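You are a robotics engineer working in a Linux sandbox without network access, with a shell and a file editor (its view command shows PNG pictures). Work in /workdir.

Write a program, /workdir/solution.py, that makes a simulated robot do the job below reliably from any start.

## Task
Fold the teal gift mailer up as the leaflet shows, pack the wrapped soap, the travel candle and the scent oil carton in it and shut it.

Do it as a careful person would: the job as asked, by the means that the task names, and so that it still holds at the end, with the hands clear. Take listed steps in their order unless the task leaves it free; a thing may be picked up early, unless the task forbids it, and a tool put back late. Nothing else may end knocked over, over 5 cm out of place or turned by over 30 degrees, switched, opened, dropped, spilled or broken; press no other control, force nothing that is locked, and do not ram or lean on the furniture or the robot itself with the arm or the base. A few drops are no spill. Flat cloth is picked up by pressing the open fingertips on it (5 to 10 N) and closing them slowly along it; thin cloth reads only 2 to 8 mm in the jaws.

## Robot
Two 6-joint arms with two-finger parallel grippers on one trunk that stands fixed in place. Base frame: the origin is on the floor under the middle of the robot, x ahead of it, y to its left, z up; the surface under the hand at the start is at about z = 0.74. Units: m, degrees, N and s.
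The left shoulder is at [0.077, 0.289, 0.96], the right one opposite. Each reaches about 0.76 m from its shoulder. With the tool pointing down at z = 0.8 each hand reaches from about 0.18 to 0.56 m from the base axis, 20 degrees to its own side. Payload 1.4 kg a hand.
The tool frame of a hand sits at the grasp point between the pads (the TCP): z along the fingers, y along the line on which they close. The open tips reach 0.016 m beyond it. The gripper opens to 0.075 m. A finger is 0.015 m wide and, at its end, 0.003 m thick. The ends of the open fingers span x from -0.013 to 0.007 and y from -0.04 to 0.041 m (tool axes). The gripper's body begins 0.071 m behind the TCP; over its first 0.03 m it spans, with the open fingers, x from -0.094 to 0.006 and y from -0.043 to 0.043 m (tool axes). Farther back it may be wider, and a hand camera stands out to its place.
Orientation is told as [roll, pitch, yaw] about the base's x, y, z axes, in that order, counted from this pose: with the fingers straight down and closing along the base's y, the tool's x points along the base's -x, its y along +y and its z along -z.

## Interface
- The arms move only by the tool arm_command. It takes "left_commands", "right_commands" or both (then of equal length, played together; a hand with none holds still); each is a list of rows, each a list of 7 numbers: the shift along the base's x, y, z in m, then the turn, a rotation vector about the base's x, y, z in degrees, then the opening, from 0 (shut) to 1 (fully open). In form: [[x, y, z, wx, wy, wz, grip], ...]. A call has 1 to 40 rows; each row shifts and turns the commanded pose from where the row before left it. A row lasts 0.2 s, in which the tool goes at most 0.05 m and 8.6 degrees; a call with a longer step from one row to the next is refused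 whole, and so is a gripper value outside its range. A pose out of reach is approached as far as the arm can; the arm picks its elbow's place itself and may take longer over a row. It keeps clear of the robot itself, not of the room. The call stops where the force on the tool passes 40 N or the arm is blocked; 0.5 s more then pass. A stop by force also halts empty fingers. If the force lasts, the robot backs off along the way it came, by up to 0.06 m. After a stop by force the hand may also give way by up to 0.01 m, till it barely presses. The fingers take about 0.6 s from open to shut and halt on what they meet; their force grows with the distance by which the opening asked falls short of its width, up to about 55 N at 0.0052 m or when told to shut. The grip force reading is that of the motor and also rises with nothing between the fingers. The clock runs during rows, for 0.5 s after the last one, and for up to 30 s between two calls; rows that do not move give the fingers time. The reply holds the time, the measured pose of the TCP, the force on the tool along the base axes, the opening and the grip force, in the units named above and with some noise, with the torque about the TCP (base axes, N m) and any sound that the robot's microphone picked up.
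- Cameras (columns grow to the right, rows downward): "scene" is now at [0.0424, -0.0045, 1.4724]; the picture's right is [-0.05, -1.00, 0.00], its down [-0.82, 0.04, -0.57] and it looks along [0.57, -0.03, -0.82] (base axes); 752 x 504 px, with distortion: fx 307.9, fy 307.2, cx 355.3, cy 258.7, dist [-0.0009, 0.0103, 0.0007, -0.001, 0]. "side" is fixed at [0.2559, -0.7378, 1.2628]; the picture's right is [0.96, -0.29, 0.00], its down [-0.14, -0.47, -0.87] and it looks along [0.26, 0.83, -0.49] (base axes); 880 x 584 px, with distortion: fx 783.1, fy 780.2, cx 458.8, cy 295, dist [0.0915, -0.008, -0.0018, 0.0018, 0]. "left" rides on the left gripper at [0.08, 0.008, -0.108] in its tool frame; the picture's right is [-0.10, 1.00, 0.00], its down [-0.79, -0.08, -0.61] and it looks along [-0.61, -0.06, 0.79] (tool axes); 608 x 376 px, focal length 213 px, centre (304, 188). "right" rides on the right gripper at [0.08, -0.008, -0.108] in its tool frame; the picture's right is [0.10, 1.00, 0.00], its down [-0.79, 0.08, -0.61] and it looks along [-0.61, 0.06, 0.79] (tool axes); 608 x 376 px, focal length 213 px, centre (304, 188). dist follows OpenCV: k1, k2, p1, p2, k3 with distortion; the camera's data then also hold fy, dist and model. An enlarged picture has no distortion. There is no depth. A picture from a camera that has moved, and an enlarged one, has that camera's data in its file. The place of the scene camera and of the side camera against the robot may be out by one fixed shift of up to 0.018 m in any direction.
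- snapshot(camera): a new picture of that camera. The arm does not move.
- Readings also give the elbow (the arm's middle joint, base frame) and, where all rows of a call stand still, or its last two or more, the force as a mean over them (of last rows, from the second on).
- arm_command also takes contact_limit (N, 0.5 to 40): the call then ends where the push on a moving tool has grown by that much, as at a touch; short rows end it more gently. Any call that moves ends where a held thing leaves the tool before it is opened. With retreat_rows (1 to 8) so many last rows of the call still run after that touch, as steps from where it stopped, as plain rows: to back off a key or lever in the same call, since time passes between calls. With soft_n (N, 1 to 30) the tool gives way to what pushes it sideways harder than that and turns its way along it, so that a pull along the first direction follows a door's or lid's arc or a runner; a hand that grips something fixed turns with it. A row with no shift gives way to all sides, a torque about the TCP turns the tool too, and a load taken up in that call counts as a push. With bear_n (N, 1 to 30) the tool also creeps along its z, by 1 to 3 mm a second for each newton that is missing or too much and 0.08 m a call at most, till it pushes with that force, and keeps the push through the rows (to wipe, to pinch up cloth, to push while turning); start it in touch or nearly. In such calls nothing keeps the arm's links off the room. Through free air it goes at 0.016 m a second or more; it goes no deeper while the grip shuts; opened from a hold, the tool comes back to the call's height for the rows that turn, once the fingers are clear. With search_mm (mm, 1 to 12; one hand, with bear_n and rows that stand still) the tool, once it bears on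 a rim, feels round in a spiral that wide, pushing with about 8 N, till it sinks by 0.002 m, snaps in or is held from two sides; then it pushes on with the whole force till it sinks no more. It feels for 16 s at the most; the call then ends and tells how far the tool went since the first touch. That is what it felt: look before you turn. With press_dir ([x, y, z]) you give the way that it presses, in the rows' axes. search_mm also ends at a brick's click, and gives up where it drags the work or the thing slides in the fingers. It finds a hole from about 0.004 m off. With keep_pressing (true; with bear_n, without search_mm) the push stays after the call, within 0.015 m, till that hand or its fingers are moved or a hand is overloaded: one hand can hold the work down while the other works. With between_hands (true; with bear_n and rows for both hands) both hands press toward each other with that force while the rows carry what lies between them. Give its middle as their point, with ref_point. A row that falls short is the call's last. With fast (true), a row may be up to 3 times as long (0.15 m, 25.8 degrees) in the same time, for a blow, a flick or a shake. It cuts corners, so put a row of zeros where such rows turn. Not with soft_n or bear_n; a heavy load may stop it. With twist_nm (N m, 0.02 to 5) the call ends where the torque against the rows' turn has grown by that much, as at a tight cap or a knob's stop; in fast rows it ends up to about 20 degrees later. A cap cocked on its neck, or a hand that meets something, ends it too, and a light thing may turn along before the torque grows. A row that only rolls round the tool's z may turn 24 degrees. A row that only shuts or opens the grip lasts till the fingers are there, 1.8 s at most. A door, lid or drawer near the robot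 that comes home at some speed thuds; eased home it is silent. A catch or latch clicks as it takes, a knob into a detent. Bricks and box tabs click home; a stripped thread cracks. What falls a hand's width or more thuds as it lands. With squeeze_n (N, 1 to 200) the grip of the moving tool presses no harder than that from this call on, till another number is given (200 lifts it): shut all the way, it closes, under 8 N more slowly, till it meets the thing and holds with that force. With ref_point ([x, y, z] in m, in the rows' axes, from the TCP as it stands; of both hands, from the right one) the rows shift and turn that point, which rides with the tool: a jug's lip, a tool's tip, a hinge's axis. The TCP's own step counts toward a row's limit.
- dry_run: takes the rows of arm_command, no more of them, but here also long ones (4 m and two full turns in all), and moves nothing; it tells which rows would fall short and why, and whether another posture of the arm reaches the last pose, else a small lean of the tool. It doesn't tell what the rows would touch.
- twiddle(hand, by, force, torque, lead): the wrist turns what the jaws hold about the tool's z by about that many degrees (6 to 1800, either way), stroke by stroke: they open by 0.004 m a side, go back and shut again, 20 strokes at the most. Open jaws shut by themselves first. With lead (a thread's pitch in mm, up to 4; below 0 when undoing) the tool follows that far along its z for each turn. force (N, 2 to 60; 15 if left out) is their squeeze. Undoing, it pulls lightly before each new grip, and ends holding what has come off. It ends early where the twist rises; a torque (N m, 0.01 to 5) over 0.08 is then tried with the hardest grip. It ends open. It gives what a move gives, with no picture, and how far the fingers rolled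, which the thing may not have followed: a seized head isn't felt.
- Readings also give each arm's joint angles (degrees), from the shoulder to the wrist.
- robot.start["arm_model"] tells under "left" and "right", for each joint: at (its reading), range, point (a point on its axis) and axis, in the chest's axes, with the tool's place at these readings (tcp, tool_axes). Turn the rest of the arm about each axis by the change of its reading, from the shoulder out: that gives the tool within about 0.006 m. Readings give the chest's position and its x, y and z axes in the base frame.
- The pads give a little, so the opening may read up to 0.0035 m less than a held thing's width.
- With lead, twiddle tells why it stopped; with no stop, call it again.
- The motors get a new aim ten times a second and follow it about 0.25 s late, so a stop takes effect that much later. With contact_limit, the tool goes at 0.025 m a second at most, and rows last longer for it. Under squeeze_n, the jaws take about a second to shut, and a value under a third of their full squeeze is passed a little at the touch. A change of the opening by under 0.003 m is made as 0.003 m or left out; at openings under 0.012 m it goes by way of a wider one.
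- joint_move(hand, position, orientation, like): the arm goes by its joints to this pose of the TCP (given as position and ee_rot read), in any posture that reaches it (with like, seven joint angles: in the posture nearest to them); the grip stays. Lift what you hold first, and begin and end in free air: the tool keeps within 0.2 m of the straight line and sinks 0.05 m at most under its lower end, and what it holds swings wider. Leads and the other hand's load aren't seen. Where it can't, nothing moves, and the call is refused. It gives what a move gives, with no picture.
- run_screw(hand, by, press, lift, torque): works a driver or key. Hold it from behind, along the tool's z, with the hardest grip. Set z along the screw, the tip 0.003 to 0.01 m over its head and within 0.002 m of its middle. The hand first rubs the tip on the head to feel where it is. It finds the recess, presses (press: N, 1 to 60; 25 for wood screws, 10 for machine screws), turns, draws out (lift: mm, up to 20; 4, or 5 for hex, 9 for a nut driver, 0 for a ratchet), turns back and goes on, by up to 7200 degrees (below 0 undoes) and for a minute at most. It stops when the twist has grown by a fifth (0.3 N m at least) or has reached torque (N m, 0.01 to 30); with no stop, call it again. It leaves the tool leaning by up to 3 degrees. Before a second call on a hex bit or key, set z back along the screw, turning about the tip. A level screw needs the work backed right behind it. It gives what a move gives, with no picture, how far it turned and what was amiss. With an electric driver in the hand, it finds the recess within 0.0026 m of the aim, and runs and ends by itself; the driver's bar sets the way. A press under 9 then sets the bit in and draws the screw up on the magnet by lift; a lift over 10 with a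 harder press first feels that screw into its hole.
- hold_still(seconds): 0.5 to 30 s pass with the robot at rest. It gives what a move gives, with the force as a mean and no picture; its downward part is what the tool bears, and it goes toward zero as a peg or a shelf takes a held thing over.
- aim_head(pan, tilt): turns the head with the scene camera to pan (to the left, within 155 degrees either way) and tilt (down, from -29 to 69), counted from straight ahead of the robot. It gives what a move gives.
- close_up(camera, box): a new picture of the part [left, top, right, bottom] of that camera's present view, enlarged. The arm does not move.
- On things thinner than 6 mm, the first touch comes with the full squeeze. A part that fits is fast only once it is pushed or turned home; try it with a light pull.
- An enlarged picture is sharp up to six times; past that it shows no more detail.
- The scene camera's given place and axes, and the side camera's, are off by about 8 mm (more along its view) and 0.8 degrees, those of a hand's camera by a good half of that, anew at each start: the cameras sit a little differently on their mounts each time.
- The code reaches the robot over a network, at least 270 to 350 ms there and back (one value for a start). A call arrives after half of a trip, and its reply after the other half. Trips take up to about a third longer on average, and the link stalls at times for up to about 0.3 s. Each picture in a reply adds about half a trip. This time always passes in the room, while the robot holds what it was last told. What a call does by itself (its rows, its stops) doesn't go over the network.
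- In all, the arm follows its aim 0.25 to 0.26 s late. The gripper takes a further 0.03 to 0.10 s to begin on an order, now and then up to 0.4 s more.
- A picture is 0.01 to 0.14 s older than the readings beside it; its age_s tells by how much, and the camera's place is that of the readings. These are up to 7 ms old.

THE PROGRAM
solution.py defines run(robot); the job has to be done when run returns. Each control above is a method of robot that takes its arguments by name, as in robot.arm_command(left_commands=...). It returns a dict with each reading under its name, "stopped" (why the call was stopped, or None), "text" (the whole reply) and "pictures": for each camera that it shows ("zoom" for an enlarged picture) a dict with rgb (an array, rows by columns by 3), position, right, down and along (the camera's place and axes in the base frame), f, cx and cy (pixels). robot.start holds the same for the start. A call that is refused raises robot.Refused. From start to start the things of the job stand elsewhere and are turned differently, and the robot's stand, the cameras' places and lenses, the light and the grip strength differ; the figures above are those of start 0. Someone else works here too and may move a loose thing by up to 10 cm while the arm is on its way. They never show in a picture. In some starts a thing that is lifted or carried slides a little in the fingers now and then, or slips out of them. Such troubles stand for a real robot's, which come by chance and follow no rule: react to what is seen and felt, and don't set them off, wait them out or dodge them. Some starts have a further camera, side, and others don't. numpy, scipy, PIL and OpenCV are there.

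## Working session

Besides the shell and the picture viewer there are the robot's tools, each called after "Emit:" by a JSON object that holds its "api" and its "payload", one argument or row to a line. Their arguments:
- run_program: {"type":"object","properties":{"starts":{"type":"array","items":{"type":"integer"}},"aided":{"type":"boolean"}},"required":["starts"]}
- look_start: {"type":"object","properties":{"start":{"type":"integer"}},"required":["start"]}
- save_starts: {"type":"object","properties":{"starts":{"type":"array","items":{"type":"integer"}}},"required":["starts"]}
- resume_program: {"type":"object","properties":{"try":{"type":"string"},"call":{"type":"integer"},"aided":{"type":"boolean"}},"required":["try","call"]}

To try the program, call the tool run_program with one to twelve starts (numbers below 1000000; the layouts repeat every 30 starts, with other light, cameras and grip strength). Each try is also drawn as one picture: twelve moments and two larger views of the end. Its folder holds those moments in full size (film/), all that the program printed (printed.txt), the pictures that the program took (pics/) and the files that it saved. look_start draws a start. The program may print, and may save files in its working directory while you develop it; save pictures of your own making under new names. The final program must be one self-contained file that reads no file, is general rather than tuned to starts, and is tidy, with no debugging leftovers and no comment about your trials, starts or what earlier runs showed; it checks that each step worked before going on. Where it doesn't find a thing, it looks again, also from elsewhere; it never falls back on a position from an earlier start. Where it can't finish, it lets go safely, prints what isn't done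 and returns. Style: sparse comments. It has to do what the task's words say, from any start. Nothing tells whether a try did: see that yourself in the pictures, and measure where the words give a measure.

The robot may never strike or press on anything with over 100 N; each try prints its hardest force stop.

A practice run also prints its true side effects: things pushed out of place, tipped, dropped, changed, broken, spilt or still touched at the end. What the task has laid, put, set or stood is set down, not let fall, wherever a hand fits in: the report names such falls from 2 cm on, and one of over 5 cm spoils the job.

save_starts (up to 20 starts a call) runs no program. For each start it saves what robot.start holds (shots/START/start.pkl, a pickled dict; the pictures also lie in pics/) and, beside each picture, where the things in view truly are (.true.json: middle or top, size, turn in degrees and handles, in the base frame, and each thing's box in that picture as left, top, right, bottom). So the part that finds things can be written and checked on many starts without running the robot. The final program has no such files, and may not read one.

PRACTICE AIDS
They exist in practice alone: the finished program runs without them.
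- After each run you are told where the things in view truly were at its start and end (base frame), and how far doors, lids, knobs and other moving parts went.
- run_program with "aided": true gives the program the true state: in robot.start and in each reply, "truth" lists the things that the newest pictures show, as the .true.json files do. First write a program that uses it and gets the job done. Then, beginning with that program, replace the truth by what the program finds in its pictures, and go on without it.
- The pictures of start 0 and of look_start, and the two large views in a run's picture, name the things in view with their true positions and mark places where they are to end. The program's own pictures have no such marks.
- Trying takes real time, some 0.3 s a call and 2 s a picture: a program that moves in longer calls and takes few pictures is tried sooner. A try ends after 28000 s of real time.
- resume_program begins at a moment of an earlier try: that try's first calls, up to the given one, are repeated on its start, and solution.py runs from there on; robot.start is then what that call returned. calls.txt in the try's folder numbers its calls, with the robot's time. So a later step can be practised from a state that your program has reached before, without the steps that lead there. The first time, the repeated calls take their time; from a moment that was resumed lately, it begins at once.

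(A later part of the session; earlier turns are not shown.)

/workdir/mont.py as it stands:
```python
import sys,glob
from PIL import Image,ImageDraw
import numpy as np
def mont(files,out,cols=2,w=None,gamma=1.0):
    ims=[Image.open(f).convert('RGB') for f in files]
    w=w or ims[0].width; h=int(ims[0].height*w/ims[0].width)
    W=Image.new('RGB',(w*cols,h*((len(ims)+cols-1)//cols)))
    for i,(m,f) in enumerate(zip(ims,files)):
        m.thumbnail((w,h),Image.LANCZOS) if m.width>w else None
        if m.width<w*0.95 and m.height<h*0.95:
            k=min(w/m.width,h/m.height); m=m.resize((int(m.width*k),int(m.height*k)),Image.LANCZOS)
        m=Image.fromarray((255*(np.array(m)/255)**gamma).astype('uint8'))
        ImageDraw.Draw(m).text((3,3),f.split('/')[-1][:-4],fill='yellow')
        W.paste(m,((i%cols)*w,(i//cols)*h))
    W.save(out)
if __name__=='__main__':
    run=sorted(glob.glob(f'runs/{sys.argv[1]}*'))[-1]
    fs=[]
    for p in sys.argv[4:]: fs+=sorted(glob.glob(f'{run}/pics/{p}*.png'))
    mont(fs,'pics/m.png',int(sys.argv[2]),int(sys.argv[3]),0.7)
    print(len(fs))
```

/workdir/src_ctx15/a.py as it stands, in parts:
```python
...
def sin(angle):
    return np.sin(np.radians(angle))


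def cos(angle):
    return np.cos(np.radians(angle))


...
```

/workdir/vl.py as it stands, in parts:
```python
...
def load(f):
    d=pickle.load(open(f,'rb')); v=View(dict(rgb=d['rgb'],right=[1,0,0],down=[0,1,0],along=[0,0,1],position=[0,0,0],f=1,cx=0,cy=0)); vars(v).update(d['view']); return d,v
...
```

```bash
cd /workdir && cat src/i.py && cat src/k.py
```

```text
# ---------------------------------------------------------------- packing

BOARD = 9.0


# Ranges of View.tint.
AMBER = (-0.2, 0.3, -3), (0.7, 4, 0.3)
WHITE = (-0.25, -0.42, 0), (-0.05, -0.17, 0.9)
SAGE = (-0.36, -0.28, -0.3), (-0.165, -0.05, 0.6)
PINK = (-0.05, -0.42, -0.4), (0.25, -0.16, 0.6)


class Good:
    """One of the goods: its size and colour, the grip it can take, its place in the box, and where it is now."""

    def __init__(self, name, size, colour, squeeze, slot, leans, label=None):
        self.name, self.size, self.colour = name, vec(*size), colour
        self.squeeze, self.slot, self.leans, self.label = squeeze, slot, leans, label
        self.round = size[0] == size[1]
        self.foot, self.heading, self.doubted = None, 0.0, None

    def __repr__(self):
        return self.name

    def points(self, along, across, height=0.0):
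        """A grid of points on the good, in shares of its size."""
        rot = turn(EZ, self.heading)
        return np.array([self.foot + rot @ (self.size * [x, y, height]) for x in along for y in across])

    def find(self, view, mailer):
        """Take the good's place from its label or its top in a picture; False if neither shows."""
        return (self.label and self.find_face(view, mailer, WHITE, self.label, self.label)
                or self.find_face(view, mailer, self.colour, *self.size[:2]))

    def find_face(self, view, mailer, colour, length, width):
        tint = view.tint()
        mask = cv2.morphologyEx(cv2.inRange(tint, *colour), cv2.MORPH_OPEN, np.ones((2, 2)))

        def measured(patch, floor=TABLE + BOARD):
            outline = view.onto(view.rays(patch[:, 0] - 0.5), floor + self.size[2])[:, :2].astype('float32')
            middle, (a, b), angle = cv2.minAreaRect(outline)
            hollow = max(0, 0.6 - cv2.contourArea(outline) / (a * b + 1))
            misfit = abs(min(a, b) - width) + 0.3 * abs(max(a, b) - length) + 50 * hollow
            return misfit, vec(*middle, floor), angle + 90 * (a < b)

        patches = cv2.findContours(mask, cv2.RETR_EXTERNAL, cv2.CHAIN_APPROX_NONE)[0]
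        patch = min(patches, key=lambda p: measured(p)[0], default=None)
        if patch is None or measured(patch)[0] > 3 + width / 6:
            return False
        _, self.foot, self.heading = measured(patch)
        around = view.project(self.points((-0.7, 0, 0.7), (-1, -0.8, 0.8, 1)))
        if (abs(mailer.local(self.foot)[:2]) < (54, 90)).all():
            _, self.foot, self.heading = measured(patch, TABLE + CARD)
        elif np.mean((sample(tint[..., 0], around) > -0.08) & (sample(tint[..., 1], around) > -0.14)) > 0.7:
            _, self.foot, self.heading = measured(patch, TABLE)
        return True

    def shows_in(self, view):
        """Whether both flanks of the good are where they should be, as the hand over it sees them."""
        low, high = self.colour
        mask = cv2.inRange(view.tint(), (*low[:2], low[2] - 0.15), high) > 0
        flanks = [self.points(np.linspace(-0.25, 0.25, 9), side * np.linspace(0.15, 0.35, 5), not self.round)
                  for side in SIDES]
        return all(sample(mask, view.project(flank), 0).mean() > 0.25 for flank in flanks)

    def grasp(self, foot, heading, lean, tilt=0.0):
        """Jaws round the good, leaning back along its length and tilted across it."""
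        rot = turn(EZ, heading) @ turn(EX, tilt) @ posture(lean)
        low = 4 + jut(rot, -EZ) + abs(rot[2, 1]) * self.size[1] / 2
        return Way(foot + turn(EZ, heading) @ vec(4 if self.round else -2, 0, low), rot)


def make_goods():
    return [Good('travel candle', (50, 50, 24), AMBER, 15, (17, 11.5), (39,), label=30),
            Good('wrapped soap', (72, 48, 21), SAGE, 15, (-5, -45.5), (31, 36)),
            Good('scent oil carton', (70, 24, 24), PINK, 7, (-5, 55), (31, 36))]


class Packer(Builder):
    def __init__(self, robot):
        super().__init__(robot)
        self.goods = make_goods()

    def packed(self, good):
        return good.foot is not None and (abs(self.mailer.local(good.foot)[:2]) < (45, 80)).all()

    def find_goods(self):
        """Look for the goods on the board's side of the table, then in the box, farther afield and from the hand."""
        def region(xs, ys):
            return self.enlarge([vec(x, y, TABLE) for x in xs for y in ys], 0)

        views = (lambda: region((270, 740), (-400, self.mailer.place[1] + 90)), lambda: self.last_look,
                 lambda: region((150, 850), (-650, 0)), lambda: region((150, 850), (-100, 600)),
                 lambda: self.hand_view(RIGHT))
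        missing = self.goods
        for take in views:
            view = take()
            missing = [good for good in missing if not good.find(view, self.mailer)]
            dev_found(self, view, missing)  # dev
            if not missing:
                return
        raise GiveUp(f'the {missing[0].name} is not to be seen')

    def best_grasp(self, good, foot, options):
        """Of these headings, leans and tilts, the one that takes the good at this place, and its margin."""
        arm, card = self.hands.arms[RIGHT], self.mailer.surface()

        def margin(option):
            way = good.grasp(foot, *option)
            return min(arm.margin(way, card), arm.margin(way.but(50 * EZ), card))

        best = first_fit(options, margin)
        return best, margin(best)

    def bearing(self, good):
        out = good.foot - self.hands.arms[RIGHT].points[0]
        return np.degrees(np.arctan2(out[1], out[0]))

    def any_heading(self, good):
        swings = (0, 30, -30, 60, -60, 90, -90)
        return [(self.bearing(good) + swing, lean, 0) for lean in good.leans for swing in swings]

    def own_heading(self, good, leans, tilts=(0,)):
        return [(wrap(good.heading, 180) + flip, lean, tilt) for tilt in tilts for lean in leans for flip in (0, 180)]

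    def detour(self, start, end):
        """How far out to the right the hand goes between two poses, so that its camera passes the lid."""
        arm, card = self.hands.arms[RIGHT], self.mailer.surface()

        def margin(shift):
            return min(arm.margin(Way(*between((start.tip, start.rot), (end.tip, end.rot), k)).but(shift), card)
                       for k in np.linspace(0, 1, 7))

        return first_fit([self.mailer.way(0, -out, 0) for out in (0, 30, 60, 90, 120)], margin)

    def pull_nearer(self, good):
        """Draw a good that is too far off to be grasped toward the robot, by its far top edge."""
        heading = self.bearing(good)
        if not good.round:
            heading += wrap(good.heading + 90 - heading, 180)
        along = turn(EZ, heading) @ EX
        options = self.any_heading(good) if good.round else self.own_heading(good, good.leans)
        distance = first_fit(range(30, 160, 20), lambda d: self.best_grasp(good, good.foot - d * along, options)[1] - 3)

        def ways(option):
            depth, lean = option
            rot, beyond = turn(EZ, heading) @ posture(lean), (depth * sin(lean) + 9) / cos(lean)
            tip = good.foot + (good.size[1] / 2 + beyond + 5) * along + (good.size[2] - depth) * EZ
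            hook = Way(tip, rot, good.size[0] / 2)
            return [hook.but(-(depth + 18) / cos(lean) * rot[:, 2]), hook, hook.but(-(distance + 6) * along)]

        hooks = [(depth, lean) for depth in (14, 11) for lean in (25, 33, 40, 46, 51)]
        above, hook, end = ways(self.easiest(RIGHT, hooks, ways))
        say('   pull', distance, heading)  # dev
        self.travel(RIGHT, above, height=60)
        self.hands.move({RIGHT: [hook, hook, end, end.but(8 * along), end.but(8 * along + 50 * EZ)]}, step=10)

    def make_reachable(self, good):
        """Turn a good that lies awkwardly with a more upright hand, or else draw it nearer."""
        (wanted, _, _), then = self.best_grasp(good, good.foot, self.any_heading(good))
        (heading, lean, _), now = self.best_grasp(good, good.foot, self.own_heading(good, (20, 8, -4, -12)))
        turned = good.grasp(good.foot, heading + wrap(wanted - heading, 180), lean)
        if min(then, now, self.hands.arms[RIGHT].margin(turned, self.mailer.surface())) < 3:
            return self.pull_nearer(good)
        way = good.grasp(good.foot, heading, lean)
        say('   turn', heading, wanted, lean, now, then)  # dev
        self.pick(good, way)
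        self.hands.move({RIGHT: [way.but(12 * EZ), turned.but(12 * EZ)]}, step=12)
        self.set_down(good, [turned], 60 * EZ)

    def holds(self, good):
        return abs(self.hands.gap(RIGHT) - good.size[1] + 1) < 5

    def pick(self, good, way, aside=0.0):
        hands = self.hands
        way = way.but(gap=min(FULL_GAP, good.size[1] + 30))
        self.travel(RIGHT, way.but(50 * EZ + aside), height=90)
        hands.move({RIGHT: way.but(50 * EZ)}, step=25, rest=1)
        seen_twice = good.doubted is not None and np.linalg.norm(good.doubted - good.foot) < 4
        dev_hand(self, good)  # dev
        if not seen_twice and not good.shows_in(self.hand_view(RIGHT)):
            good.doubted = good.foot
            raise Halted(f'the {good.name} has moved')
        hands.move({RIGHT: way}, step=12, rest=1)
        hands.move({RIGHT: way.but(gap=0)}, squeeze_n=good.squeeze, rest=8)
        say('  gripped', hands.gap(RIGHT), hands.state['right_finger_force'], way.tip - hands.tip(RIGHT))  # dev
        if not self.holds(good):
            raise Halted(f'the {good.name} is not in the jaws')
        hands.carrying = True

    def set_down(self, good, path, away):
        hands, gap = self.hands, good.size[1] + 6
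        hands.move({RIGHT: path + [path[-1].but(force=-1.5 * EZ)]}, step=8, rest=2)
        tr(self, f'set {hands.gap(RIGHT):.1f} {self.mailer.local(path[-1].tip)}', RIGHT)  # dev
        high = hands.tip(RIGHT)[2] - path[-1].tip[2]
        if high > 32:
            raise Halted(f'the {good.name} has caught on something')
        way, hands.carrying = Way(*hands.pose(RIGHT)) if high > 10 else path[-1], False
        hands.move({RIGHT: [way, way.but(gap=gap)]}, rest=3)
        hands.move({RIGHT: [way.but(shift, gap=gap) for shift in (25 * EZ, away)]}, step=15, squeeze_n=200)

    def pack(self, good):
        m, hands = self.mailer, self.hands
        options = self.any_heading(good) if good.round else self.own_heading(good, good.leans, (0, 5, -5, 9, -9))
        grasp, margin = self.best_grasp(good, good.foot, options)
        if margin < 3:
            return self.make_reachable(good)
        way, good.heading = good.grasp(good.foot, *grasp), grasp[0]
        tilt = 0 if good.round else 9 * np.sign(good.slot[1])
        slot, middle = vec(*good.slot, CARD), self.goods[0]
        if self.packed(middle):
            slot[1] += np.clip(m.local(middle.foot)[1] - middle.slot[1], -4, 4)
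        goal = self.easiest(RIGHT, [good.grasp(m.at(*slot), m.place[2], lean, tilt) for lean in good.leans],
                            lambda w: [w, w.but(68 * EZ)])
        inward = m.way(-5, -0.8 * tilt, 0)
        beside = goal.but(m.way(-25, -175 - slot[1], 42))
        aside = self.detour(way.but(36 * EZ), beside)
        carry = [way.but(36 * EZ), way.but(36 * EZ + aside), beside.but(aside), beside]
        self.pick(good, way, aside)
        try:
            hands.move({RIGHT: carry}, step=22)
            self.confirm()
            hands.move({RIGHT: [beside.but(26 * EZ), goal.but(68 * EZ + inward)]}, step=22, rest=2)
            hands.trim(RIGHT)
            self.confirm()
            if not self.holds(good):
                raise Halted(f'the {good.name} has slipped')
            self.set_down(good, [goal.but(32 * EZ + inward), goal.but(28 * EZ), goal], m.way(-15, 0, 80))
        except Halted:
            if hands.carrying and self.holds(good):
                here = Way(*hands.pose(RIGHT))
                back = [here.but((goal.tip[2] + 70 - here.tip[2]) * EZ), beside.but(26 * EZ)]
                hands.move({RIGHT: back + carry[::-1]}, step=22)
                self.set_down(good, [way], 60 * EZ)
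                hands.move({RIGHT: way.but(60 * EZ + aside, gap=hands.gaps[RIGHT])})
            raise

# ---------------------------------------------------------------- the job

# Places that suit the arms: y, then x and heading.
FOLDING_PLACES = [(90, 413, 5), (150, 415, 7), (200, 408, 11), (240, 397, 14), (280, 388, 18)]
LAST_WALL_PLACES = [(90, 424, 2), (200, 424, 5)]
PACKING_PLACES = [(40, 415, 0), (200, 420, 4)]


class Job(Closer):
    def folding_steps(self):
        m, angles = self.mailer, self.mailer.angles
        for side in (RIGHT, LEFT):
            if m.stands(side) and self.tabs[side] < 2:
                yield 2, None, self.seat_side, side
        todo = [side for side in (RIGHT, LEFT) if not m.stands(side)]
        if not todo:
            return
        places = FOLDING_PLACES if RIGHT in todo else LAST_WALL_PLACES
        slack = 8 if len(todo) == 2 and angles['back'] > 25 else 1.5
        if (len(todo) == 1 or angles['outer', RIGHT] < 20) and self.route(places, self.room, slack):
            yield 4, None, self.slide, places, self.room
        for side in todo[::-1]:
            if m.rolled(side) < (6 if side in self.pried else 22):
                yield 6, 'a side wall does not come up', self.pry_side, side
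        if angles['front'] < (17 if angles['back'] < 25 else 13):
            yield 5, 'the front wall does not come up', self.pry_front
        if angles['back'] < 25:
            yield 4, 'the back wall does not come up', self.raise_back
        for name, fold in (('front', self.fold_front), ('back', self.fold_back)):
            if angles[name] < 68:
                yield 4, f'the {name} wall does not stay up', fold
        for side in todo:
            least = min(angles['front ear', side], angles['back ear', side])
            if least < 82 and angles['outer', side] < 20:
                most, fault = (2, None) if least > 70 else (5, 'an ear does not stay in')
                yield most, fault, self.fold_ears, side
            if min(angles['front'], angles['back']) < 81 and side == RIGHT:
                yield 2, None, self.square_walls
            yield 5, 'a side wall does not lock', self.roll_side, side

    def packing_steps(self):
        if self.route(PACKING_PLACES, 45):
            yield 2, None, self.slide, PACKING_PLACES, 45
        self.find_goods()
        shoulder = self.hands.arms[RIGHT].points[0]
        for good in sorted(self.goods, key=lambda g: (not g.round, np.linalg.norm(g.foot - shoulder))):
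            if not self.packed(good):
                yield 7, f'the {good.name} is not in the box', self.pack, good

    def closing_steps(self):
        angles = self.mailer.angles
        if angles['lid'] > 15:
            self.look_at_lid()
        if angles['lid'] < 12 and self.route(PACKING_PLACES, 45, slack=5):
            yield 3, None, self.slide, PACKING_PLACES, 45
        if angles['tuck'] < 55 and angles['lid'] + angles['tuck'] < 95:
            yield 3, None, self.fold_tuck
        if angles['lid'] < 23:
            for side in (RIGHT, LEFT):
                if angles['wing', side] < 86 or side in self.catching:
                    yield 5, 'a wing does not stay in' if angles['wing', side] < 75 else None, self.fold_wing, side
            yield 4, None, self.crease_lid
        if angles['lid'] < 61:
            yield 5, 'the lid does not shut', self.tuck_in
        if angles['lid'] < 80 or not self.lid_down:
            yield 3, 'the lid does not stay shut', self.press_lid

    def slide(self, ideal, room):
        route = self.route(ideal, room)
        say('   route', route[0], route[-1], len(route))  # dev
        if any(map(self.mailer.stands, SIDES)):
            self.slide_box(route)
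        else:
            self.slide_blank(route)

    def work(self, steps):
        """Do the first step that is wanted and has tries left, look, and go on till none is wanted.
        A step is its number of tries, what is wrong if they fail (None if it can be left), and what to call."""
        tries = Counter()
        for _ in range(80):
            before, self.untouched = self.mailer.folded({}), True
            try:
                for most, fault, action, *args in steps():
                    key = action.__name__, repr(args)
                    if tries[key] < most:
                        break
                    if fault:
                        raise GiveUp(fault)
                else:
                    return
                tries[key] += 1
                dev_step(self, key, tries[key])  # dev
                action(*args)
                self.park(*SIDES)
            except Halted as why:
                say('   HALTED', why)  # dev
                self.get_clear()
            self.look(before)
        raise GiveUp('the work does not get on')


def run(robot):
    robot = Counted(robot)  # dev
    job = Job(robot)
    left = [('folded', job.folding_steps), ('packed', job.packing_steps), ('shut', job.closing_steps)]
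    try:
        job.calibrate()
        job.look(job.mailer)
        while left:
            job.work(left[0][1])
            left.pop(0)
        print('The mailer is folded, packed and shut.')
    except Exception as why:
        job.get_clear()
        print(f"Not done: the mailer is not {', not '.join(name for name, _ in left)} ({why}).")
    dev_end(job)  # dev
```

```bash
cd /workdir && cat src/c.py && cat src/dev.py && ls runs/097_start124 runs/097_start124/film runs/097_start124/pics | head -80
```

```text
# ---------------------------------------------------------------- the mailer

CARD = 2.5
ROLL = {'outer': 90, 'top': 80, 'inner': 100}  # the creases of a finished side wall
MOST = {'front': 108, 'back': 108, 'lid': 92, 'tuck': 90}  # how far creases can stand when left alone


class Panel:
    """A rigid piece of the blank. Its outline is given flat, and it folds up about its crease."""

    def __init__(self, parent, crease, outward, outline, creased, holes=()):
        self.parent = parent
        self.crease = vec(*crease, CARD / 2)
        self.outward = vec(*outward, 0)
        self.axis = np.cross(self.outward, EZ)
        outline = np.array(outline, float)
        hull = cv2.convexHull(outline.astype('float32'))[:, 0].astype(float)
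        sides = np.roll(hull, -1, 0) - hull
        self.normals = sides[:, ::-1] * [1, -1] / np.linalg.norm(sides, axis=1)[:, None]
        self.limits = (self.normals * hull).sum(1)
        self.outline = np.c_[outline, np.full(len(outline), CARD / 2)]
        marks = []
        for loop, sign in [(outline, 1)] + [(np.array(h, float), -1) for h in holes]:
            sign *= np.sign(cv2.contourArea(loop.astype('float32'), True))
            for i, (a, b) in enumerate(zip(loop, np.roll(loop, -1, 0))):
                length = np.linalg.norm(b - a)
                normal = sign * (b - a)[::-1] * [1, -1] / length
                count = int(length / 5) if length > 6 else 0
                cut = loop is not outline or i not in creased
                marks += [[*(a + (b - a) * (k + 0.5) / count), CARD / 2, *normal, 0, cut] for k in range(count)]
        self.marks = np.array(marks).reshape(-1, 7)
        self.spread = np.vstack([k * self.marks[::2, :3] + (1 - k) * self.outline.mean(0) for k in (1, 0.65, 0.3)])


def both_halves(half):
    return half + [(x, -y) for x, y in half[::-1]]


def make_panels():
    slots = [[(a * 17, b * 84.7), (a * 39.7, b * 84.7), (a * 39.7, b * 89.4), (a * 17, b * 89.4)]
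             for a in (1, -1) for b in (1, -1)]
    panels = {
        'base': Panel(None, (0, 0), (1, 0), both_halves([(-54.1, 93.3), (54.1, 93.3)]), range(4), slots),
        'front': Panel('base', (-54.1, 0), (-1, 0), both_halves(
            [(-54.1, 91.1), (-108.7, 91.1), (-108.7, 10.8), (-103.3, 9.4), (-98.6, 3.5)]), (0, 8, 9)),
        'back': Panel('base', (54.1, 0), (1, 0), both_halves([(54.1, 91.1), (109.3, 91.1)]), range(4)),
        'lid': Panel('back', (108.7, 0), (1, 0), both_halves([(107.7, 83), (213.5, 83)]), range(4)),
        'tuck': Panel('lid', (212.3, 0), (1, 0), both_halves(
            [(212.3, 77.6), (239, 77.6), (248, 75.8), (255.3, 71), (260, 63.7), (261.8, 55)]), (11,))}
    ear = [(57.3, 89.8), (57.3, 136.3), (61, 140.2), (91.2, 140.2), (105.3, 115), (107, 89.8)]
    for side in SIDES:
        for name, parent, crease, outline, creased in (
                ('front ear', 'front', 89.8, [(-x, y) for x, y in ear], (5,)),
                ('back ear', 'back', 89.8, ear, (5,)),
                ('outer', 'base', 93.3, [(55.3, 93.3), (55.3, 149.5), (-55.3, 149.5), (-55.3, 93.3)], (1, 3)),
                ('top', ('outer', side), 148.2, [(51, 147.1), (51, 156.3), (-51, 156.3), (-51, 147.1)], (1, 3)),
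                ('inner', ('top', side), 155.1, [
                    (51, 155.1), (48.4, 208.8), (38.5, 208.8), (17.5, 208.8), (-17.5, 208.8), (-38.5, 208.8),
                    (-48.4, 208.8), (-51, 155.1)], (2, 4, 7)),
                ('wing', 'lid', 81.7, [
                    (111.3, 81.7), (112.5, 90), (116, 97), (121.5, 104.5), (130, 112.5), (141.5, 120),
                    (155.3, 128.3), (190.6, 128.3), (206.7, 81.7)], (8,))):
            panels[name, side] = Panel(
                parent, (0, side * crease), (0, side), [(x, side * y) for x, y in outline], creased)
    return panels


PANELS = make_panels()


class Mailer:
    """Where the mailer lies (x, y, heading) and how far each crease is folded."""

    def __init__(self, place, angles=None):
        self.place = np.array(place, float)
        self.angles = dict(angles or {name: 0.0 for name in PANELS})

    def folded(self, changes):
        return Mailer(self.place, {**self.angles, **changes})

    @property
    def rot(self):
        return turn(EZ, self.place[2])

    def at(self, *point):
        return vec(*self.place[:2], TABLE) + self.rot @ vec(*point)

    def way(self, *direction):
        return self.rot @ vec(*direction)

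    def local(self, point):
        return (point - self.at(0, 0, 0)) @ self.rot

    def frames(self):
        """For each panel, the rotation and shift that take its flat outline into the room."""
        frames = {'base': (self.rot, self.at(0, 0, 0))}
        for name, panel in PANELS.items():
            if panel.parent:
                rot, shift = frames[panel.parent]
                fold = turn(panel.axis, self.angles[name])
                frames[name] = rot @ fold, shift + rot @ (panel.crease - fold @ panel.crease)
        return frames

    def corners(self):
        return [PANELS[name].outline @ rot.T + shift for name, (rot, shift) in self.frames().items()]

    def surface(self):
        return np.vstack([PANELS[name].spread @ rot.T + shift for name, (rot, shift) in self.frames().items()])

    def exposed(self):
        """The panels whose edges are not covered by others."""
        covered = [(ear, s) for s in SIDES if self.stands(s) for ear in ('front ear', 'back ear')]
        return [name for name in PANELS if name not in covered + ['base'] * bool(self.angles['front'] > 60)]

    def rolled(self, side):
        """The angle of a side's inner wall against the table."""
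        return sum(self.angles[name, side] for name in ROLL)

    def stands(self, side):
        """Whether a side wall stays upright, which it only does with its tabs in their slots."""
        return self.angles['outer', side] > 75


def locked(side):
    """The creases that a finished side wall fixes."""
    own = {**ROLL, 'front ear': 90, 'back ear': 90}
    return {'front': 88, 'back': 88, **{(name, side): angle for name, angle in own.items()}}


def carried_by(name):
    """A panel and all that hangs on it."""
    return [name] + [n for child, p in PANELS.items() if p.parent == name for n in carried_by(child)]


# ======== dev harness
import pickle, os, glob, time
np.set_printoptions(suppress=True, precision=1, linewidth=220)
def say(*a): print(*[round(float(x),1) if isinstance(x,(float,np.floating)) else x for x in a])
class Counted:
    def __init__(s,robot,n=0): s._r=robot; s.start=robot.start; s.Refused=robot.Refused; s.n=n; s.truth={t['name']:t for t in robot.start.get('truth',[])}; s.clock=0; s.last={}
    def __getattr__(s,k):
        f=getattr(s._r,k)
        def g(**kw):
            s.n+=1; r=f(**kw); s.clock=r.get('clock',s.clock); s.last=r
            s.truth.update({t['name']:t for t in r.get('truth',[])})
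            odd=[f'{a}: {v}'[:200] for a,v in r.items() if a not in ('stopped','text','clock','chest position','chest axes','head pan, tilt','truth','pictures') and not a.startswith(('left_','right_')) and 'joints allow' not in a and 'stops so far' not in a and not a.startswith('stopped')]
            pass
            if (odd or r.get('stopped')) and k not in('dry_run','snapshot','close_up'): print('  !',s.n,k,r.get('stopped'),odd)
            return r
        return g
def plain(o): return {k:v for k,v in vars(o).items() if k not in('robot','hands','arms','scene','mailer','rgb','teal','card','colours','table','goods','last_look')}
def ck(j,name):
    st={k:v for k,v in j.hands.state.items() if k!='pictures'}
    pickle.dump(dict(n=j.robot.n,job=plain(j),hands={**plain(j.hands),'state':st,'goals':{s:vars(w) for s,w in j.hands.goals.items()}},arms={s:plain(a) for s,a in j.hands.arms.items()},scene=plain(j.scene),mailer=plain(j.mailer),table=plain(j.table),goods=[plain(g) for g in getattr(j,'goods',[])],truth=j.robot.truth),open(f'ck_{name}.pkl','wb'))
    print(f'== {name} call {j.robot.n} t={j.robot.clock:.0f}')
def new(cls,d): o=cls.__new__(cls); vars(o).update(d); return o
def pick_ck(robot,cks):
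    def t(c):
        tr,name=c.split(':'); n=pickle.load(open(f'/workdir/runs/{tr}/ck_{name}.pkl','rb'))['n']
        return abs([float(l.split()[1]) for l in open(f'/workdir/runs/{tr}/calls.txt') if l.split()[0]==str(n)][0]-robot.start['clock'])
    return min(cks.split(),key=t).split(':')
def resume(robot,cls,tr,name):
    d=pickle.load(open(f'/workdir/runs/{tr}/ck_{name}.pkl','rb')); r=Counted(robot,d['n']); r.truth={**d['truth'],**r.truth}
    j=new(cls,d['job']); j.robot=r; j.hands=new(Hands,d['hands']); j.hands.robot=r; vars(j.hands).setdefault('goals',{}); j.hands.arms={s:new(Arm,a) for s,a in d['arms'].items()}
    for a in j.hands.arms.values(): a.limits=np.maximum(a.range.T+[[2],[-2]],vec(-180,-180,STRAIGHT_ELBOW,-180,-180,-180))
    j.hands.goals={s:new(Way,w) for s,w in j.hands.goals.items()}
    vars(j).setdefault('tabs',{1:0,-1:0}); vars(j).setdefault('pried',set()); vars(j).setdefault('wall',None); j.scene=new(View,d['scene']); j.mailer=new(Mailer,d['mailer'])
    if 'table' in d: j.table=new(Table,d['table'])
    if d.get('goods'): j.goods=[new(Good,g) for g in d['goods']]
    return j
TN={'front':'front wall','back':'back wall','lid':'lid','tuck':'tuck flap'}
for _s in SIDES:
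    for _a,_b in (('front ear','front ear'),('back ear','back ear'),('outer','outer wall'),('top','wall top'),('inner','inner wall'),('wing','lid wing')): TN[_a,_s]=NAME[_s]+' '+_b
def short(n): return n if isinstance(n,str) else NAME[n[1]][0].upper()+''.join(w[:2] for w in n[0].split())
def true_angles(j): return {k:j.robot.truth['teal gift mailer '+v]['now'] for k,v in TN.items() if 'teal gift mailer '+v in j.robot.truth}
def true_place(j):
    m=j.robot.truth['teal gift mailer']; return vec(1e3*m['centre'][0],1e3*m['centre'][1],m['yaw']+90)
def fmt(a): return ' '.join(f'{short(k)}={v:.0f}' for k,v in a.items() if abs(v)>1.6)
from scipy.spatial import cKDTree
def hand_cloud(gap):
    P=[]
    for s in np.r_[0:30:3,30:82:5]:
        x0=np.interp(s,[0,47,70],[-8,-48,-94]); y1=np.interp(s,[0,26,69],[2.2,7,24.5])
        for x in np.linspace(x0,6.5,max(3,int((6.5-x0)/5))):
            for y in (0,y1): P+=[(x,gap/2+y,16-s),(x,-gap/2-y,16-s)]
    for s in (81,98,115):
        for x in np.linspace(-97,7,12):
            for y in np.linspace(-43,43,10): P.append((x,y,16-s))
    for s in range(115,270,12):
        for a in range(0,360,20): P.append((-44+(30 if s<210 else 42)*cos(a),(30 if s<210 else 42)*sin(a),16-s))
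    for k in np.linspace(0,1,8): P+=[(7+70*k,y,16-112-25*k) for y in(-10,10)]
    for x in (72,92,112):
        for y in(-24,0,24):
            for s in(120,140,160): P.append((x,y,16-s))
    return np.array(P)-TIP
def cloud(w): return hand_cloud(w.gap)@w.rot.T+w.tip
def hand_gap(a,b): return cKDTree(cloud(a)).query(cloud(b))[0].min()
def panel_gaps(w,m,below=8,smin=0):
    C=cloud(w); C=C[-(C-w.tip)@w.rot[:,2]>=smin]; out={}
    for n,(R,t) in m.frames().items():
        p=PANELS[n]; L=(C-t)@R; d=np.hypot(np.maximum((L[:,:2]@p.normals.T-p.limits).max(1),0),np.maximum(abs(L[:,2]-CARD/2)-CARD/2,0))
        if d.min()<below: out[short(n)]=(round(float(d.min()),1),int(-(C[d.argmin()]-w.tip)@w.rot[:,2]))
    return out
def now(j,s): return Way(*j.hands.pose(s),j.hands.gap(s))
VERBOSE=[1]; SHOWN={}
def news(j):
    a=true_angles(j); out={k:v for k,v in a.items() if abs(v-SHOWN.get(k,0))>0.8}; SHOWN.update(out)
    return ' '.join(f'{short(k)}={v:.0f}' for k,v in out.items())
def tr(j,tag,*sides,fresh=False):
    if not VERBOSE[0]: return
    m=j.mailer; h=j.hands; hg=hand_gap(*[Way(*h.told[s],h.gaps[s]) for s in SIDES])
    if fresh and j.robot.truth: j.picture_of(m)
    print(' ',tag,' '.join(f'{NAME[s][0]}:{m.local(h.tip(s)).round()} F{h.force(s)@m.rot}' for s in sides),'|',news(j),'|',true_place(j) if j.robot.truth and fresh else '',f'HANDS {hg:.0f}' if hg<40 else '')
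def trace(j,tag,side,way):
    if VERBOSE[0]>1: tr(j,f'{tag} lag {(way.tip-j.hands.tip(side))@j.mailer.rot}',side,fresh=VERBOSE[0]>2)
def true_good(j,g):
    t=j.robot.truth[g.name]; off=j.offset
    g.foot=vec(1e3*t['centre'][0]+off[0],1e3*t['centre'][1]+off[1],1e3*t['foot_top_z'][0]); g.heading=t['yaw']+off[2]
STOP=[None]; CHEAT=[0]; TRIES=[99]
class Stop(Exception): pass
LOUD={}
def dev_step(j,key,n):
    if LOUD: VERBOSE[0]=LOUD.get(key[0],1)
    if n>=TRIES[0]: raise Stop()
    name=key[0]+''.join(c for c in key[1][:24] if c.isalpha() or c=='-')[:8]+str(n)
    if name==STOP[0]: ck(j,name); raise Stop()
    ck(j,name)
def fresh_angles(j):
    seen={t['name'] for t in j.robot.last.get('truth',[])}
    return {k:v for k,v in true_angles(j).items() if 'teal gift mailer '+TN[k] in seen}
def dev_keep(j,view,m,before,creases):
    d=dict(view=plain(view),rgb=view.rgb.astype('uint8'),place=m.place.copy(),prior=dict(m.angles),before=dict(before.angles),creases=creases)
    if j.robot.truth: d.update(true=true_angles(j),fresh=list(fresh_angles(j)),true_place=true_place(j))
    pickle.dump(d,open(f'look_{j.robot.n:03d}.pkl','wb'))
SEEN={}
def dev_seen(j,m,view,share,count):
    ch={k:v for k,v in m.angles.items() if abs(v-SEEN.get(k,0))>2.5}; SEEN.update(ch)
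    out=f'  look {j.robot.n} {m.place} {share:.2f}/{count} '+' '.join(f'{short(k)}={v:.0f}' for k,v in ch.items())
    if j.robot.truth:
        ta=fresh_angles(j); bad={k:v for k,v in ta.items() if abs(v-m.angles[k])>3}
        out+=f' | off {m.place-true_place(j)} '+' '.join(f'{short(k)} {m.angles[k]:.0f}!={v:.0f}' for k,v in bad.items())
        if CHEAT[0]: m.angles.update({k:v for k,v in ta.items() if abs(v-m.angles[k])>CHEAT[0]})
    print(out)
def skeleton(j,s,w):
    a=j.hands.arms[s]; q=a.aim(w)[0]; _,_,J,P=a.true(q); ax=J[3:].T
    seg=[(P[2]+30*EZ,P[3]),(P[3]-25*ax[3],P[3]+25*ax[3]),(P[3],P[4]),(P[4]-40*ax[4],P[4]+25*ax[4]),(P[5],w.tip+w.rot@vec(-42,0,-125))]
    return np.vstack([np.linspace(p,r,10) for p,r in seg])
def arm_gap(j,wl,wr):
    A,B=skeleton(j,LEFT,wl),skeleton(j,RIGHT,wr); D=np.linalg.norm(A[:,None]-B[None],axis=2)-76; i,k=np.unravel_index(D.argmin(),D.shape)
    x=min(cKDTree(A).query(cloud(wr))[0].min(),cKDTree(B).query(cloud(wl))[0].min())-38
    return f'{D.min():.0f}({i/10:.1f},{k/10:.1f})/{x:.0f}/{hand_gap(wl,wr):.0f}'
def wrist_gaps(j,s,w,m,below=20):
    C=skeleton(j,s,w)[10:40]; out={}
    for n,(R,t) in m.frames().items():
        p=PANELS[n]; L=(C-t)@R; d=np.hypot(np.maximum((L[:,:2]@p.normals.T-p.limits).max(1),0),abs(L[:,2]))-38
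        if d.min()<below: out['w'+short(n)]=round(float(d.min()))
    return out
def goods_truth(j): return {n:t for n,t in j.robot.truth.items() if 'mailer ' not in n}
def dev_found(j,v,missing):
    pickle.dump(dict(view=plain(v),rgb=v.rgb.astype('uint8'),truth=goods_truth(j),place=j.mailer.place),open(f'goods_{j.robot.n:03d}.pkl','wb'))
    out=[]
    for g in j.goods:
        if g in missing: out.append('MISSING'); continue
        t=j.robot.truth.get(g.name); o=f'{j.mailer.local(g.foot).round()}/{wrap(g.heading-j.mailer.place[2],180):.0f}'
        if t:
            tm=Mailer(true_place(j)); o+=f" err{(j.mailer.local(g.foot)-tm.local(vec(*(1e3*np.array(t['centre'][:2])),1e3*t['foot_top_z'][0]))).round()}"+(f" TILT{t['tilt']}" if t['tilt']>3 else '')
        out.append(o)
    print('  goods',*out)
def dev_hand(j,g):
    v=j.hand_view(RIGHT)
    pickle.dump(dict(view=plain(v),rgb=v.rgb.astype('uint8'),truth=goods_truth(j),good=plain(g)),open(f'hand_{j.robot.n:03d}.pkl','wb'))
def dev_film(j):
    try: j.robot.snapshot(camera='side')
    except Exception as e: pass

def dev_end(j):
    if j.mailer is not None: ck(j,'end')
    if j.robot.truth: print('END',fmt(true_angles(j)))
def probe(j,side,way,d):
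    h=j.hands; a=h.arms[side]; poses=[h.told[side]]+[a.read(a.aim(w)[1])[:2] for w in [way.but(120*EZ-60*d),way.but(-60*d)]+[way.but(k*d) for k in range(0,60,5)]]
    rows=[[*(difference(p,q)/[1e3,1e3,1e3,1,1,1]).tolist(),float(way.gap/75)] for p,q in zip(poses,poses[1:])]
    print('PROBE',j.robot.dry_run(**{NAME[side]+'_commands':rows})['text'][:300])
def adopt(robot,tr,name,angles):
    j=resume(robot,Job,tr,name); h=j.hands; h.state.update({k:v for k,v in robot.start.items() if k!='pictures'}); h.goals={}
    h.told={s:h.reading(s) for s in SIDES}; h.gaps={s:h.gap(s) for s in SIDES}; h.trims={s:0 for s in SIDES}
    j.mailer=find_mailer(j.overview(),Mailer((420,120,5)).folded(angles),range(-30,31,3),200)[0]; return j
SHUTTING={**locked(LEFT),**locked(RIGHT),('wing',1):92,('wing',-1):92,'lid':42,'tuck':66}
runs/097_start124:
calls.txt
ck_crease_lid1.pkl
ck_end.pkl
ck_press_lid1.pkl
ck_press_lid2.pkl
ck_press_lid3.pkl
ck_tuck_in1.pkl
film
film.png
look_444.pkl
look_467.pkl
look_471.pkl
look_518.pkl
look_522.pkl
look_529.pkl
look_533.pkl
look_540.pkl
look_544.pkl
look_551.pkl
look_555.pkl
pics
printed.txt
solution.py

runs/097_start124/film:
00_930s.png
01_930s.png
02_931s.png
03_931s.png
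04_982s.png
05_982s.png
06_1036s.png
07_1036s.png
08_1092s.png
09_1092s.png
10_1120s.png
11_1120s.png

runs/097_start124/pics:
438_zoom.json
438_zoom.png
439_scene.json
439_scene.png
440_zoom.json
440_zoom.png
442_zoom.json
442_zoom.png
446_zoom.json
446_zoom.png
463_zoom.json
463_zoom.png
465_zoom.json
465_zoom.png
466_right.json
466_right.png
470_zoom.json
470_zoom.png
474_zoom.json
474_zoom.png
477_zoom.json
477_zoom.png
479_zoom.json
479_zoom.png
481_zoom.json
481_zoom.png
483_zoom.json
483_zoom.png
484_zoom.json
484_zoom.png
485_zoom.json
485_zoom.png
487_zoom.json
487_zoom.png
489_zoom.json
489_zoom.png
491_zoom.json
491_zoom.png
493_zoom.json
493_zoom.png
```

```bash
cd /workdir && ls runs/097_start124/pics | grep png | tr '\n' ' ' && cat pz.py && ls runs/086_start124/pics | grep png | tail -40 | tr '\n' ' '
```

```text
438_zoom.png 439_scene.png 440_zoom.png 442_zoom.png 446_zoom.png 463_zoom.png 465_zoom.png 466_right.png 470_zoom.png 474_zoom.png 477_zoom.png 479_zoom.png 481_zoom.png 483_zoom.png 484_zoom.png 485_zoom.png 487_zoom.png 489_zoom.png 491_zoom.png 493_zoom.png 495_zoom.png 497_zoom.png 498_zoom.png 499_zoom.png 501_zoom.png 503_zoom.png 504_zoom.png 505_zoom.png 507_zoom.png 509_zoom.png 511_zoom.png 516_zoom.png 518_zoom.png 519_right.png 522_zoom.png 524_zoom.png 527_zoom.png 529_zoom.png 530_right.png 533_zoom.png 535_zoom.png 538_zoom.png 541_zoom.png 542_right.png 545_zoom.png 547_zoom.png 550_zoom.png 552_zoom.png 553_right.png import sys,glob
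from mont import mont
def zooms(run):
    calls=[int(l.split()[0]) for l in open(f'runs/{run}/calls.txt') if 'close_up' in l]
    return dict(zip(calls,sorted(glob.glob(f'runs/{run}/pics/*_zoom.png'))))
if __name__=='__main__':
    z=zooms(sys.argv[1]); print(list(z))
    if len(sys.argv)>2: mont([z[int(n)] for n in sys.argv[2:]],'pics/m1.png',3,480,0.7)
472_zoom.png 497_zoom.png 498_scene.png 499_zoom.png 500_scene.png 501_zoom.png 503_zoom.png 504_right.png 507_zoom.png 511_zoom.png 535_zoom.png 536_scene.png 537_zoom.png 538_scene.png 539_zoom.png 541_zoom.png 542_right.png 545_zoom.png 549_zoom.png 573_zoom.png 575_zoom.png 576_right.png 579_zoom.png 583_zoom.png 609_zoom.png 610_scene.png 611_zoom.png 612_scene.png 613_zoom.png 615_zoom.png 616_right.png 619_zoom.png 623_zoom.png 648_zoom.png 649_scene.png 650_zoom.png 651_scene.png 652_zoom.png 654_zoom.png 655_right.png 
```

View /workdir/runs/097_start124/pics/442_zoom.png

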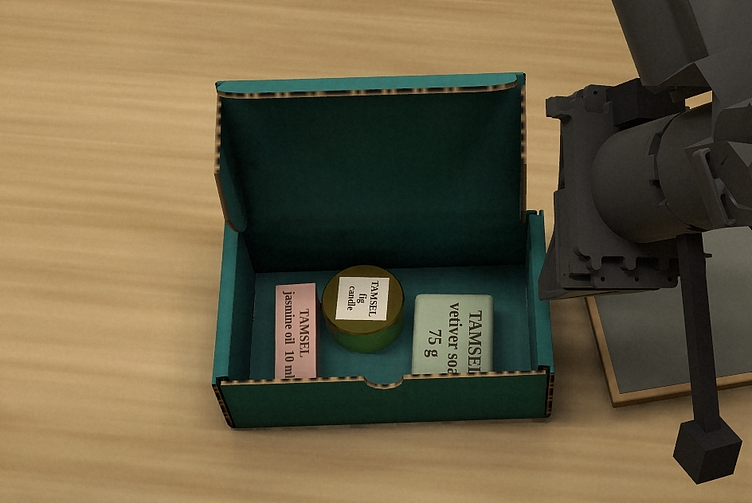

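```bash
cd /workdir && cat > gs.py <<'E'
import glob,pickle,numpy as np,sys
np.set_printoptions(suppress=True,precision=0,linewidth=200)
for d in sorted(glob.glob('runs/0[789]*_start*')):
    if int(d[5:8])<int(sys.argv[1]): continue
    try: c=pickle.load(open(d+'/ck_end.pkl','rb'))
    except Exception as e: continue
    t=c['truth']
    if 'teal gift mailer' not in t: continue
    m=t['teal gift mailer']; yaw=np.radians(m['yaw']+90); R=np.array([[np.cos(yaw),np.sin(yaw)],[-np.sin(yaw),np.cos(yaw)]])
    out=[]
    for n in ('travel candle','wrapped soap','scent oil carton'):
        if n in t:
            p=R@(1e3*(np.array(t[n]['centre'][:2])-m['centre'][:2]))
            if abs(p[0])<60 and abs(p[1])<90: out.append(f"{n[:4]} {p} {(t[n]['yaw']-m['yaw']-90+90)%180-90:.0f}")
    if out: print(d[5:],*out,'lid',t.get('teal gift mailer lid',{}).get('now'))
E
python3 gs.py 70 </dev/null; grep -h " set \| gripped" runs/087*/printed.txt | cut -c1-150 | head -50
```

```text
071_start6 trav [13. 14.] -57 wrap [ -4. -42.] 1 scen [-4. 55.] 2 lid 10.0
079_start6 trav [14. 13.] -57 wrap [ -3. -42.] 1 scen [-2. 54.] 1 lid 91.2
081_start62 trav [15. 13.] -58 wrap [ -5. -44.] 1 scen [-6. 53.] 1 lid 91.3
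081_start64 trav [14.  8.] -2 wrap [ -4. -51.] 1 scen [-9. 51.] 2 lid 91.3
081_start65 trav [16. 12.] -29 wrap [ -6. -42.] 0 scen [-6. 56.] 0 lid 91.3
081_start68 trav [15. 13.] -83 wrap [ -9. -43.] 0 scen [ 3. 55.] 0 lid 91.5
081_start72 trav [13.  6.] 20 wrap [  4. -50.] 5 scen [-10.  51.] 7 lid 91.3
081_start73 trav [14. 14.] -75 wrap [ -2. -43.] -1 scen [-5. 57.] 1 lid 91.3
081_start74 trav [16. 10.] -77 wrap [ -5. -44.] 1 scen [-5. 52.] 2 lid 91.3
081_start84 trav [16. 13.] -44 wrap [ -5. -42.] 4 scen [-4. 55.] 1 lid 91.3
081_start85 trav [15. 12.] 13 wrap [ -4. -48.] -1 scen [-3. 53.] 0 lid 91.4
082_start100 trav [16. 12.] 11 wrap [ -7. -44.] 0 scen [-3. 54.] 0 lid 91.3
082_start105 trav [13. 15.] 88 wrap [ -7. -42.] 1 scen [-7. 58.] 2 lid 91.2
082_start107 trav [17. 10.] 73 wrap [ -4. -49.] 1 scen [-3. 52.] 3 lid 91.5
082_start108 trav [19. 13.] 82 wrap [ -9. -44.] 2 scen [-4. 56.] 1 lid 91.3
082_start110 trav [ 17. -12.] 86 wrap [ -1. -61.] 0 scen [-10.  47.] 6 lid 75.2
082_start116 trav [11. 26.] -61 wrap [ -5. -24.] 1 scen [-14.  62.] 2 lid 91.4
082_start118 trav [18.  9.] -49 wrap [ -5. -50.] 1 scen [-9. 47.] 4 lid 91.5
082_start119 trav [15. 13.] 66 wrap [-13. -42.] 1 scen [-8. 56.] 1 lid 91.4
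082_start90 trav [15. 11.] 77 wrap [ -8. -45.] 1 scen [-6. 54.] 0 lid 91.2
082_start91 trav [17. 11.] 86 wrap [ -4. -47.] 1 scen [-7. 51.] 1 lid 91.3
082_start97 trav [18. 13.] -56 wrap [ -0. -44.] 1 scen [-3. 54.] 2 lid 91.4
084_start117 trav [21. 11.] 88 wrap [ -2. -44.] 0 scen [-2. 55.] 1 lid 91.5
085_start110 trav [17. -8.] 85 wrap [ -2. -58.] -1 scen [-10.  47.] 6 lid 75.3
087_start124 trav [14. 16.] -4 wrap [-12. -41.] -1 scen [-7. 56.] 2 lid 91.3
087_start125 trav [14. 13.] -31 wrap [ -6. -45.] 1 scen [-6. 57.] 1 lid 91.5
087_start126 trav [11. 14.] -50 wrap [ -4. -43.] 4 scen [-4. 56.] 3 lid 91.5
087_start128 trav [18. 15.] -84 wrap [ -5. -39.] 1 scen [ 2. 58.] 3 lid 91.5
087_start140 trav [19. 10.] 86 wrap [  3. -44.] 7 scen [-5. 52.] 3 lid 91.2
087_start143 trav [15. 13.] 67 wrap [-11. -39.] 0 scen [-7. 57.] 0 lid 91.4
087_start144 trav [16. 14.] -47 wrap [ -5. -40.] -1 scen [-4. 57.] 4 lid 91.2
097_start124 trav [16. 15.] -4 wrap [-15. -38.] -3 scen [-6. 54.] 2 lid 81.4
  gripped 49.1 15.0 [ 0.2 -0.1  2.4]
  set 49.1 [21.  11.5 10.7] r:[19. 13. 12.] F[ 0.8  0.2 -2.4] | Lou=90 Lin=98 Rto=80 |  
  gripped 23.6 7.2 [ 0.2 -0.   0.2]
  set 23.6 [-7.  56.1 11.7] r:[-8. 57. 16.] F[ 0.7  0.6 -2.8] |  |  
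  gripped 48.1 12.9 [-1.  -0.3 -1.5]
  set 47.9 [ -7.  -44.5  13.6] r:[ -6. -41.  19.] F[ 0.5 -0.1 -3.1] | Rwi=-1 |  
  gripped 48.7 16.1 [ 0.7  0.1 -0.7]
  set 48.7 [21.  11.5 10.7] r:[20. 14. 14.] F[ 1.   0.3 -2.7] | Lin=98 |  
  gripped 47.9 15.1 [1.7 1.1 2.4]
  set 47.9 [ -7.  -43.9  13.6] r:[ -9. -44.  13.] F[ 0.4  0.1 -1.8] |  |  
  gripped 23.5 7.5 [ 0.4  0.3 -1.3]
  set 23.5 [-7.  56.5 11.7] r:[-7. 57. 15.] F[ 0.4  0.4 -2.4] |  |  
  gripped 49.0 14.5 [ 1.3 -0.4  0.9]
  set 48.8 [21.  11.5 10.7] r:[21. 13. 18.] F[ 1.4  0.9 -3.2] | front=89 back=89 Lto=80 Rto=78 |  
  gripped 47.8 14.8 [ 2.6 -1.   0.6]
  set 47.8 [ -7.  -45.2  14.1] r:[ -8. -41.  21.] F[ 1.1  0.1 -3. ] |  |  
  gripped 23.8 5.1 [-0.5 -0.9  0.4]
  set 23.8 [-7.  55.3 12.2] r:[-2. 61. 22.] F[ 0.4  0.7 -2.8] |  |  
  gripped 49.4 10.0 [ 0.7  0.5 -0. ]
  set 49.4 [21.  11.5 10.7] r:[21. 15. 13.] F[ 1.1  0.4 -2.8] | Lin=98 Rto=78 |  
  gripped 47.7 13.9 [-0.3  0.6  1.2]
  set 47.9 [ -7.  -42.7  13.6] r:[-10. -42.  14.] F[ 1.1  0.3 -2.7] |  |  
  gripped 23.8 7.1 [ 0.7 -0.2  0.7]
  set 23.7 [-7.  57.8 11.7] r:[-7. 60. 14.] F[ 0.6  0.3 -2.3] |  |  
  gripped 49.0 15.4 [0.1 1.3 1.1]
  set 49.0 [21.  11.5 10.7] r:[22. 13. 14.] F[ 0.5  0.1 -2.3] | back=89 Lou=90 Lto=79 Lin=100 |  
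  gripped 23.8 7.0 [1.1 1.3 2.6]
  set 23.8 [-7.  54.3 11.7] r:[-7. 55. 14.] F[ 0.3  0.1 -2.2] |  |  
  gripped 49.3 15.3 [-1.2 -0.9  1.4]
  set 47.9 [ -7.  -46.2  13.6] r:[ -9. -45.  21.] F[ 1.6  0.1 -4.8] |  |  
  gripped 49.3 14.5 [0.7 0.6 3. ]
  set 49.3 [21.  11.5 10.7] r:[20. 13. 11.] F[ 0.6  0.2 -2. ] | front=89 back=89 Lto=80 Lin=99 |  
  gripped 23.5 7.1 [0.7 1.1 2.3]
  set 23.5 [-7.  57.2 11.7] r:[-6. 57. 13.] F[ 0.4  0.3 -2. ] |  |  
  gripped 47.9 13.9 [-1.  -0.6  2.5]
  set 47.9 [ -7.  -43.3  13.6] r:[ -8. -42.  14.] F[ 0.7  0.1 -2.1] |  |  
  gripped 49.1 14.4 [0.8 0.7 3.3]
  set 49.1 [21.  11.5 10.7] r:[21. 15. 13.] F[ 0.5  0.  -2.1] | back=89 Lou=90 Lto=82 Lin=97 |  
  gripped 47.8 15.5 [0.1 0.5 0.5]
  set 47.8 [ -7.  -41.9  13.6] r:[ -8. -40.  18.] F[ 0.7  0.  -2.7] |  |  
  gripped 23.7 7.3 [0.8 0.7 0.7]
  set 23.7 [-7.  58.6 11.7] r:[-9. 59. 15.] F[ 0.6  0.3 -2.7] |  |  
```

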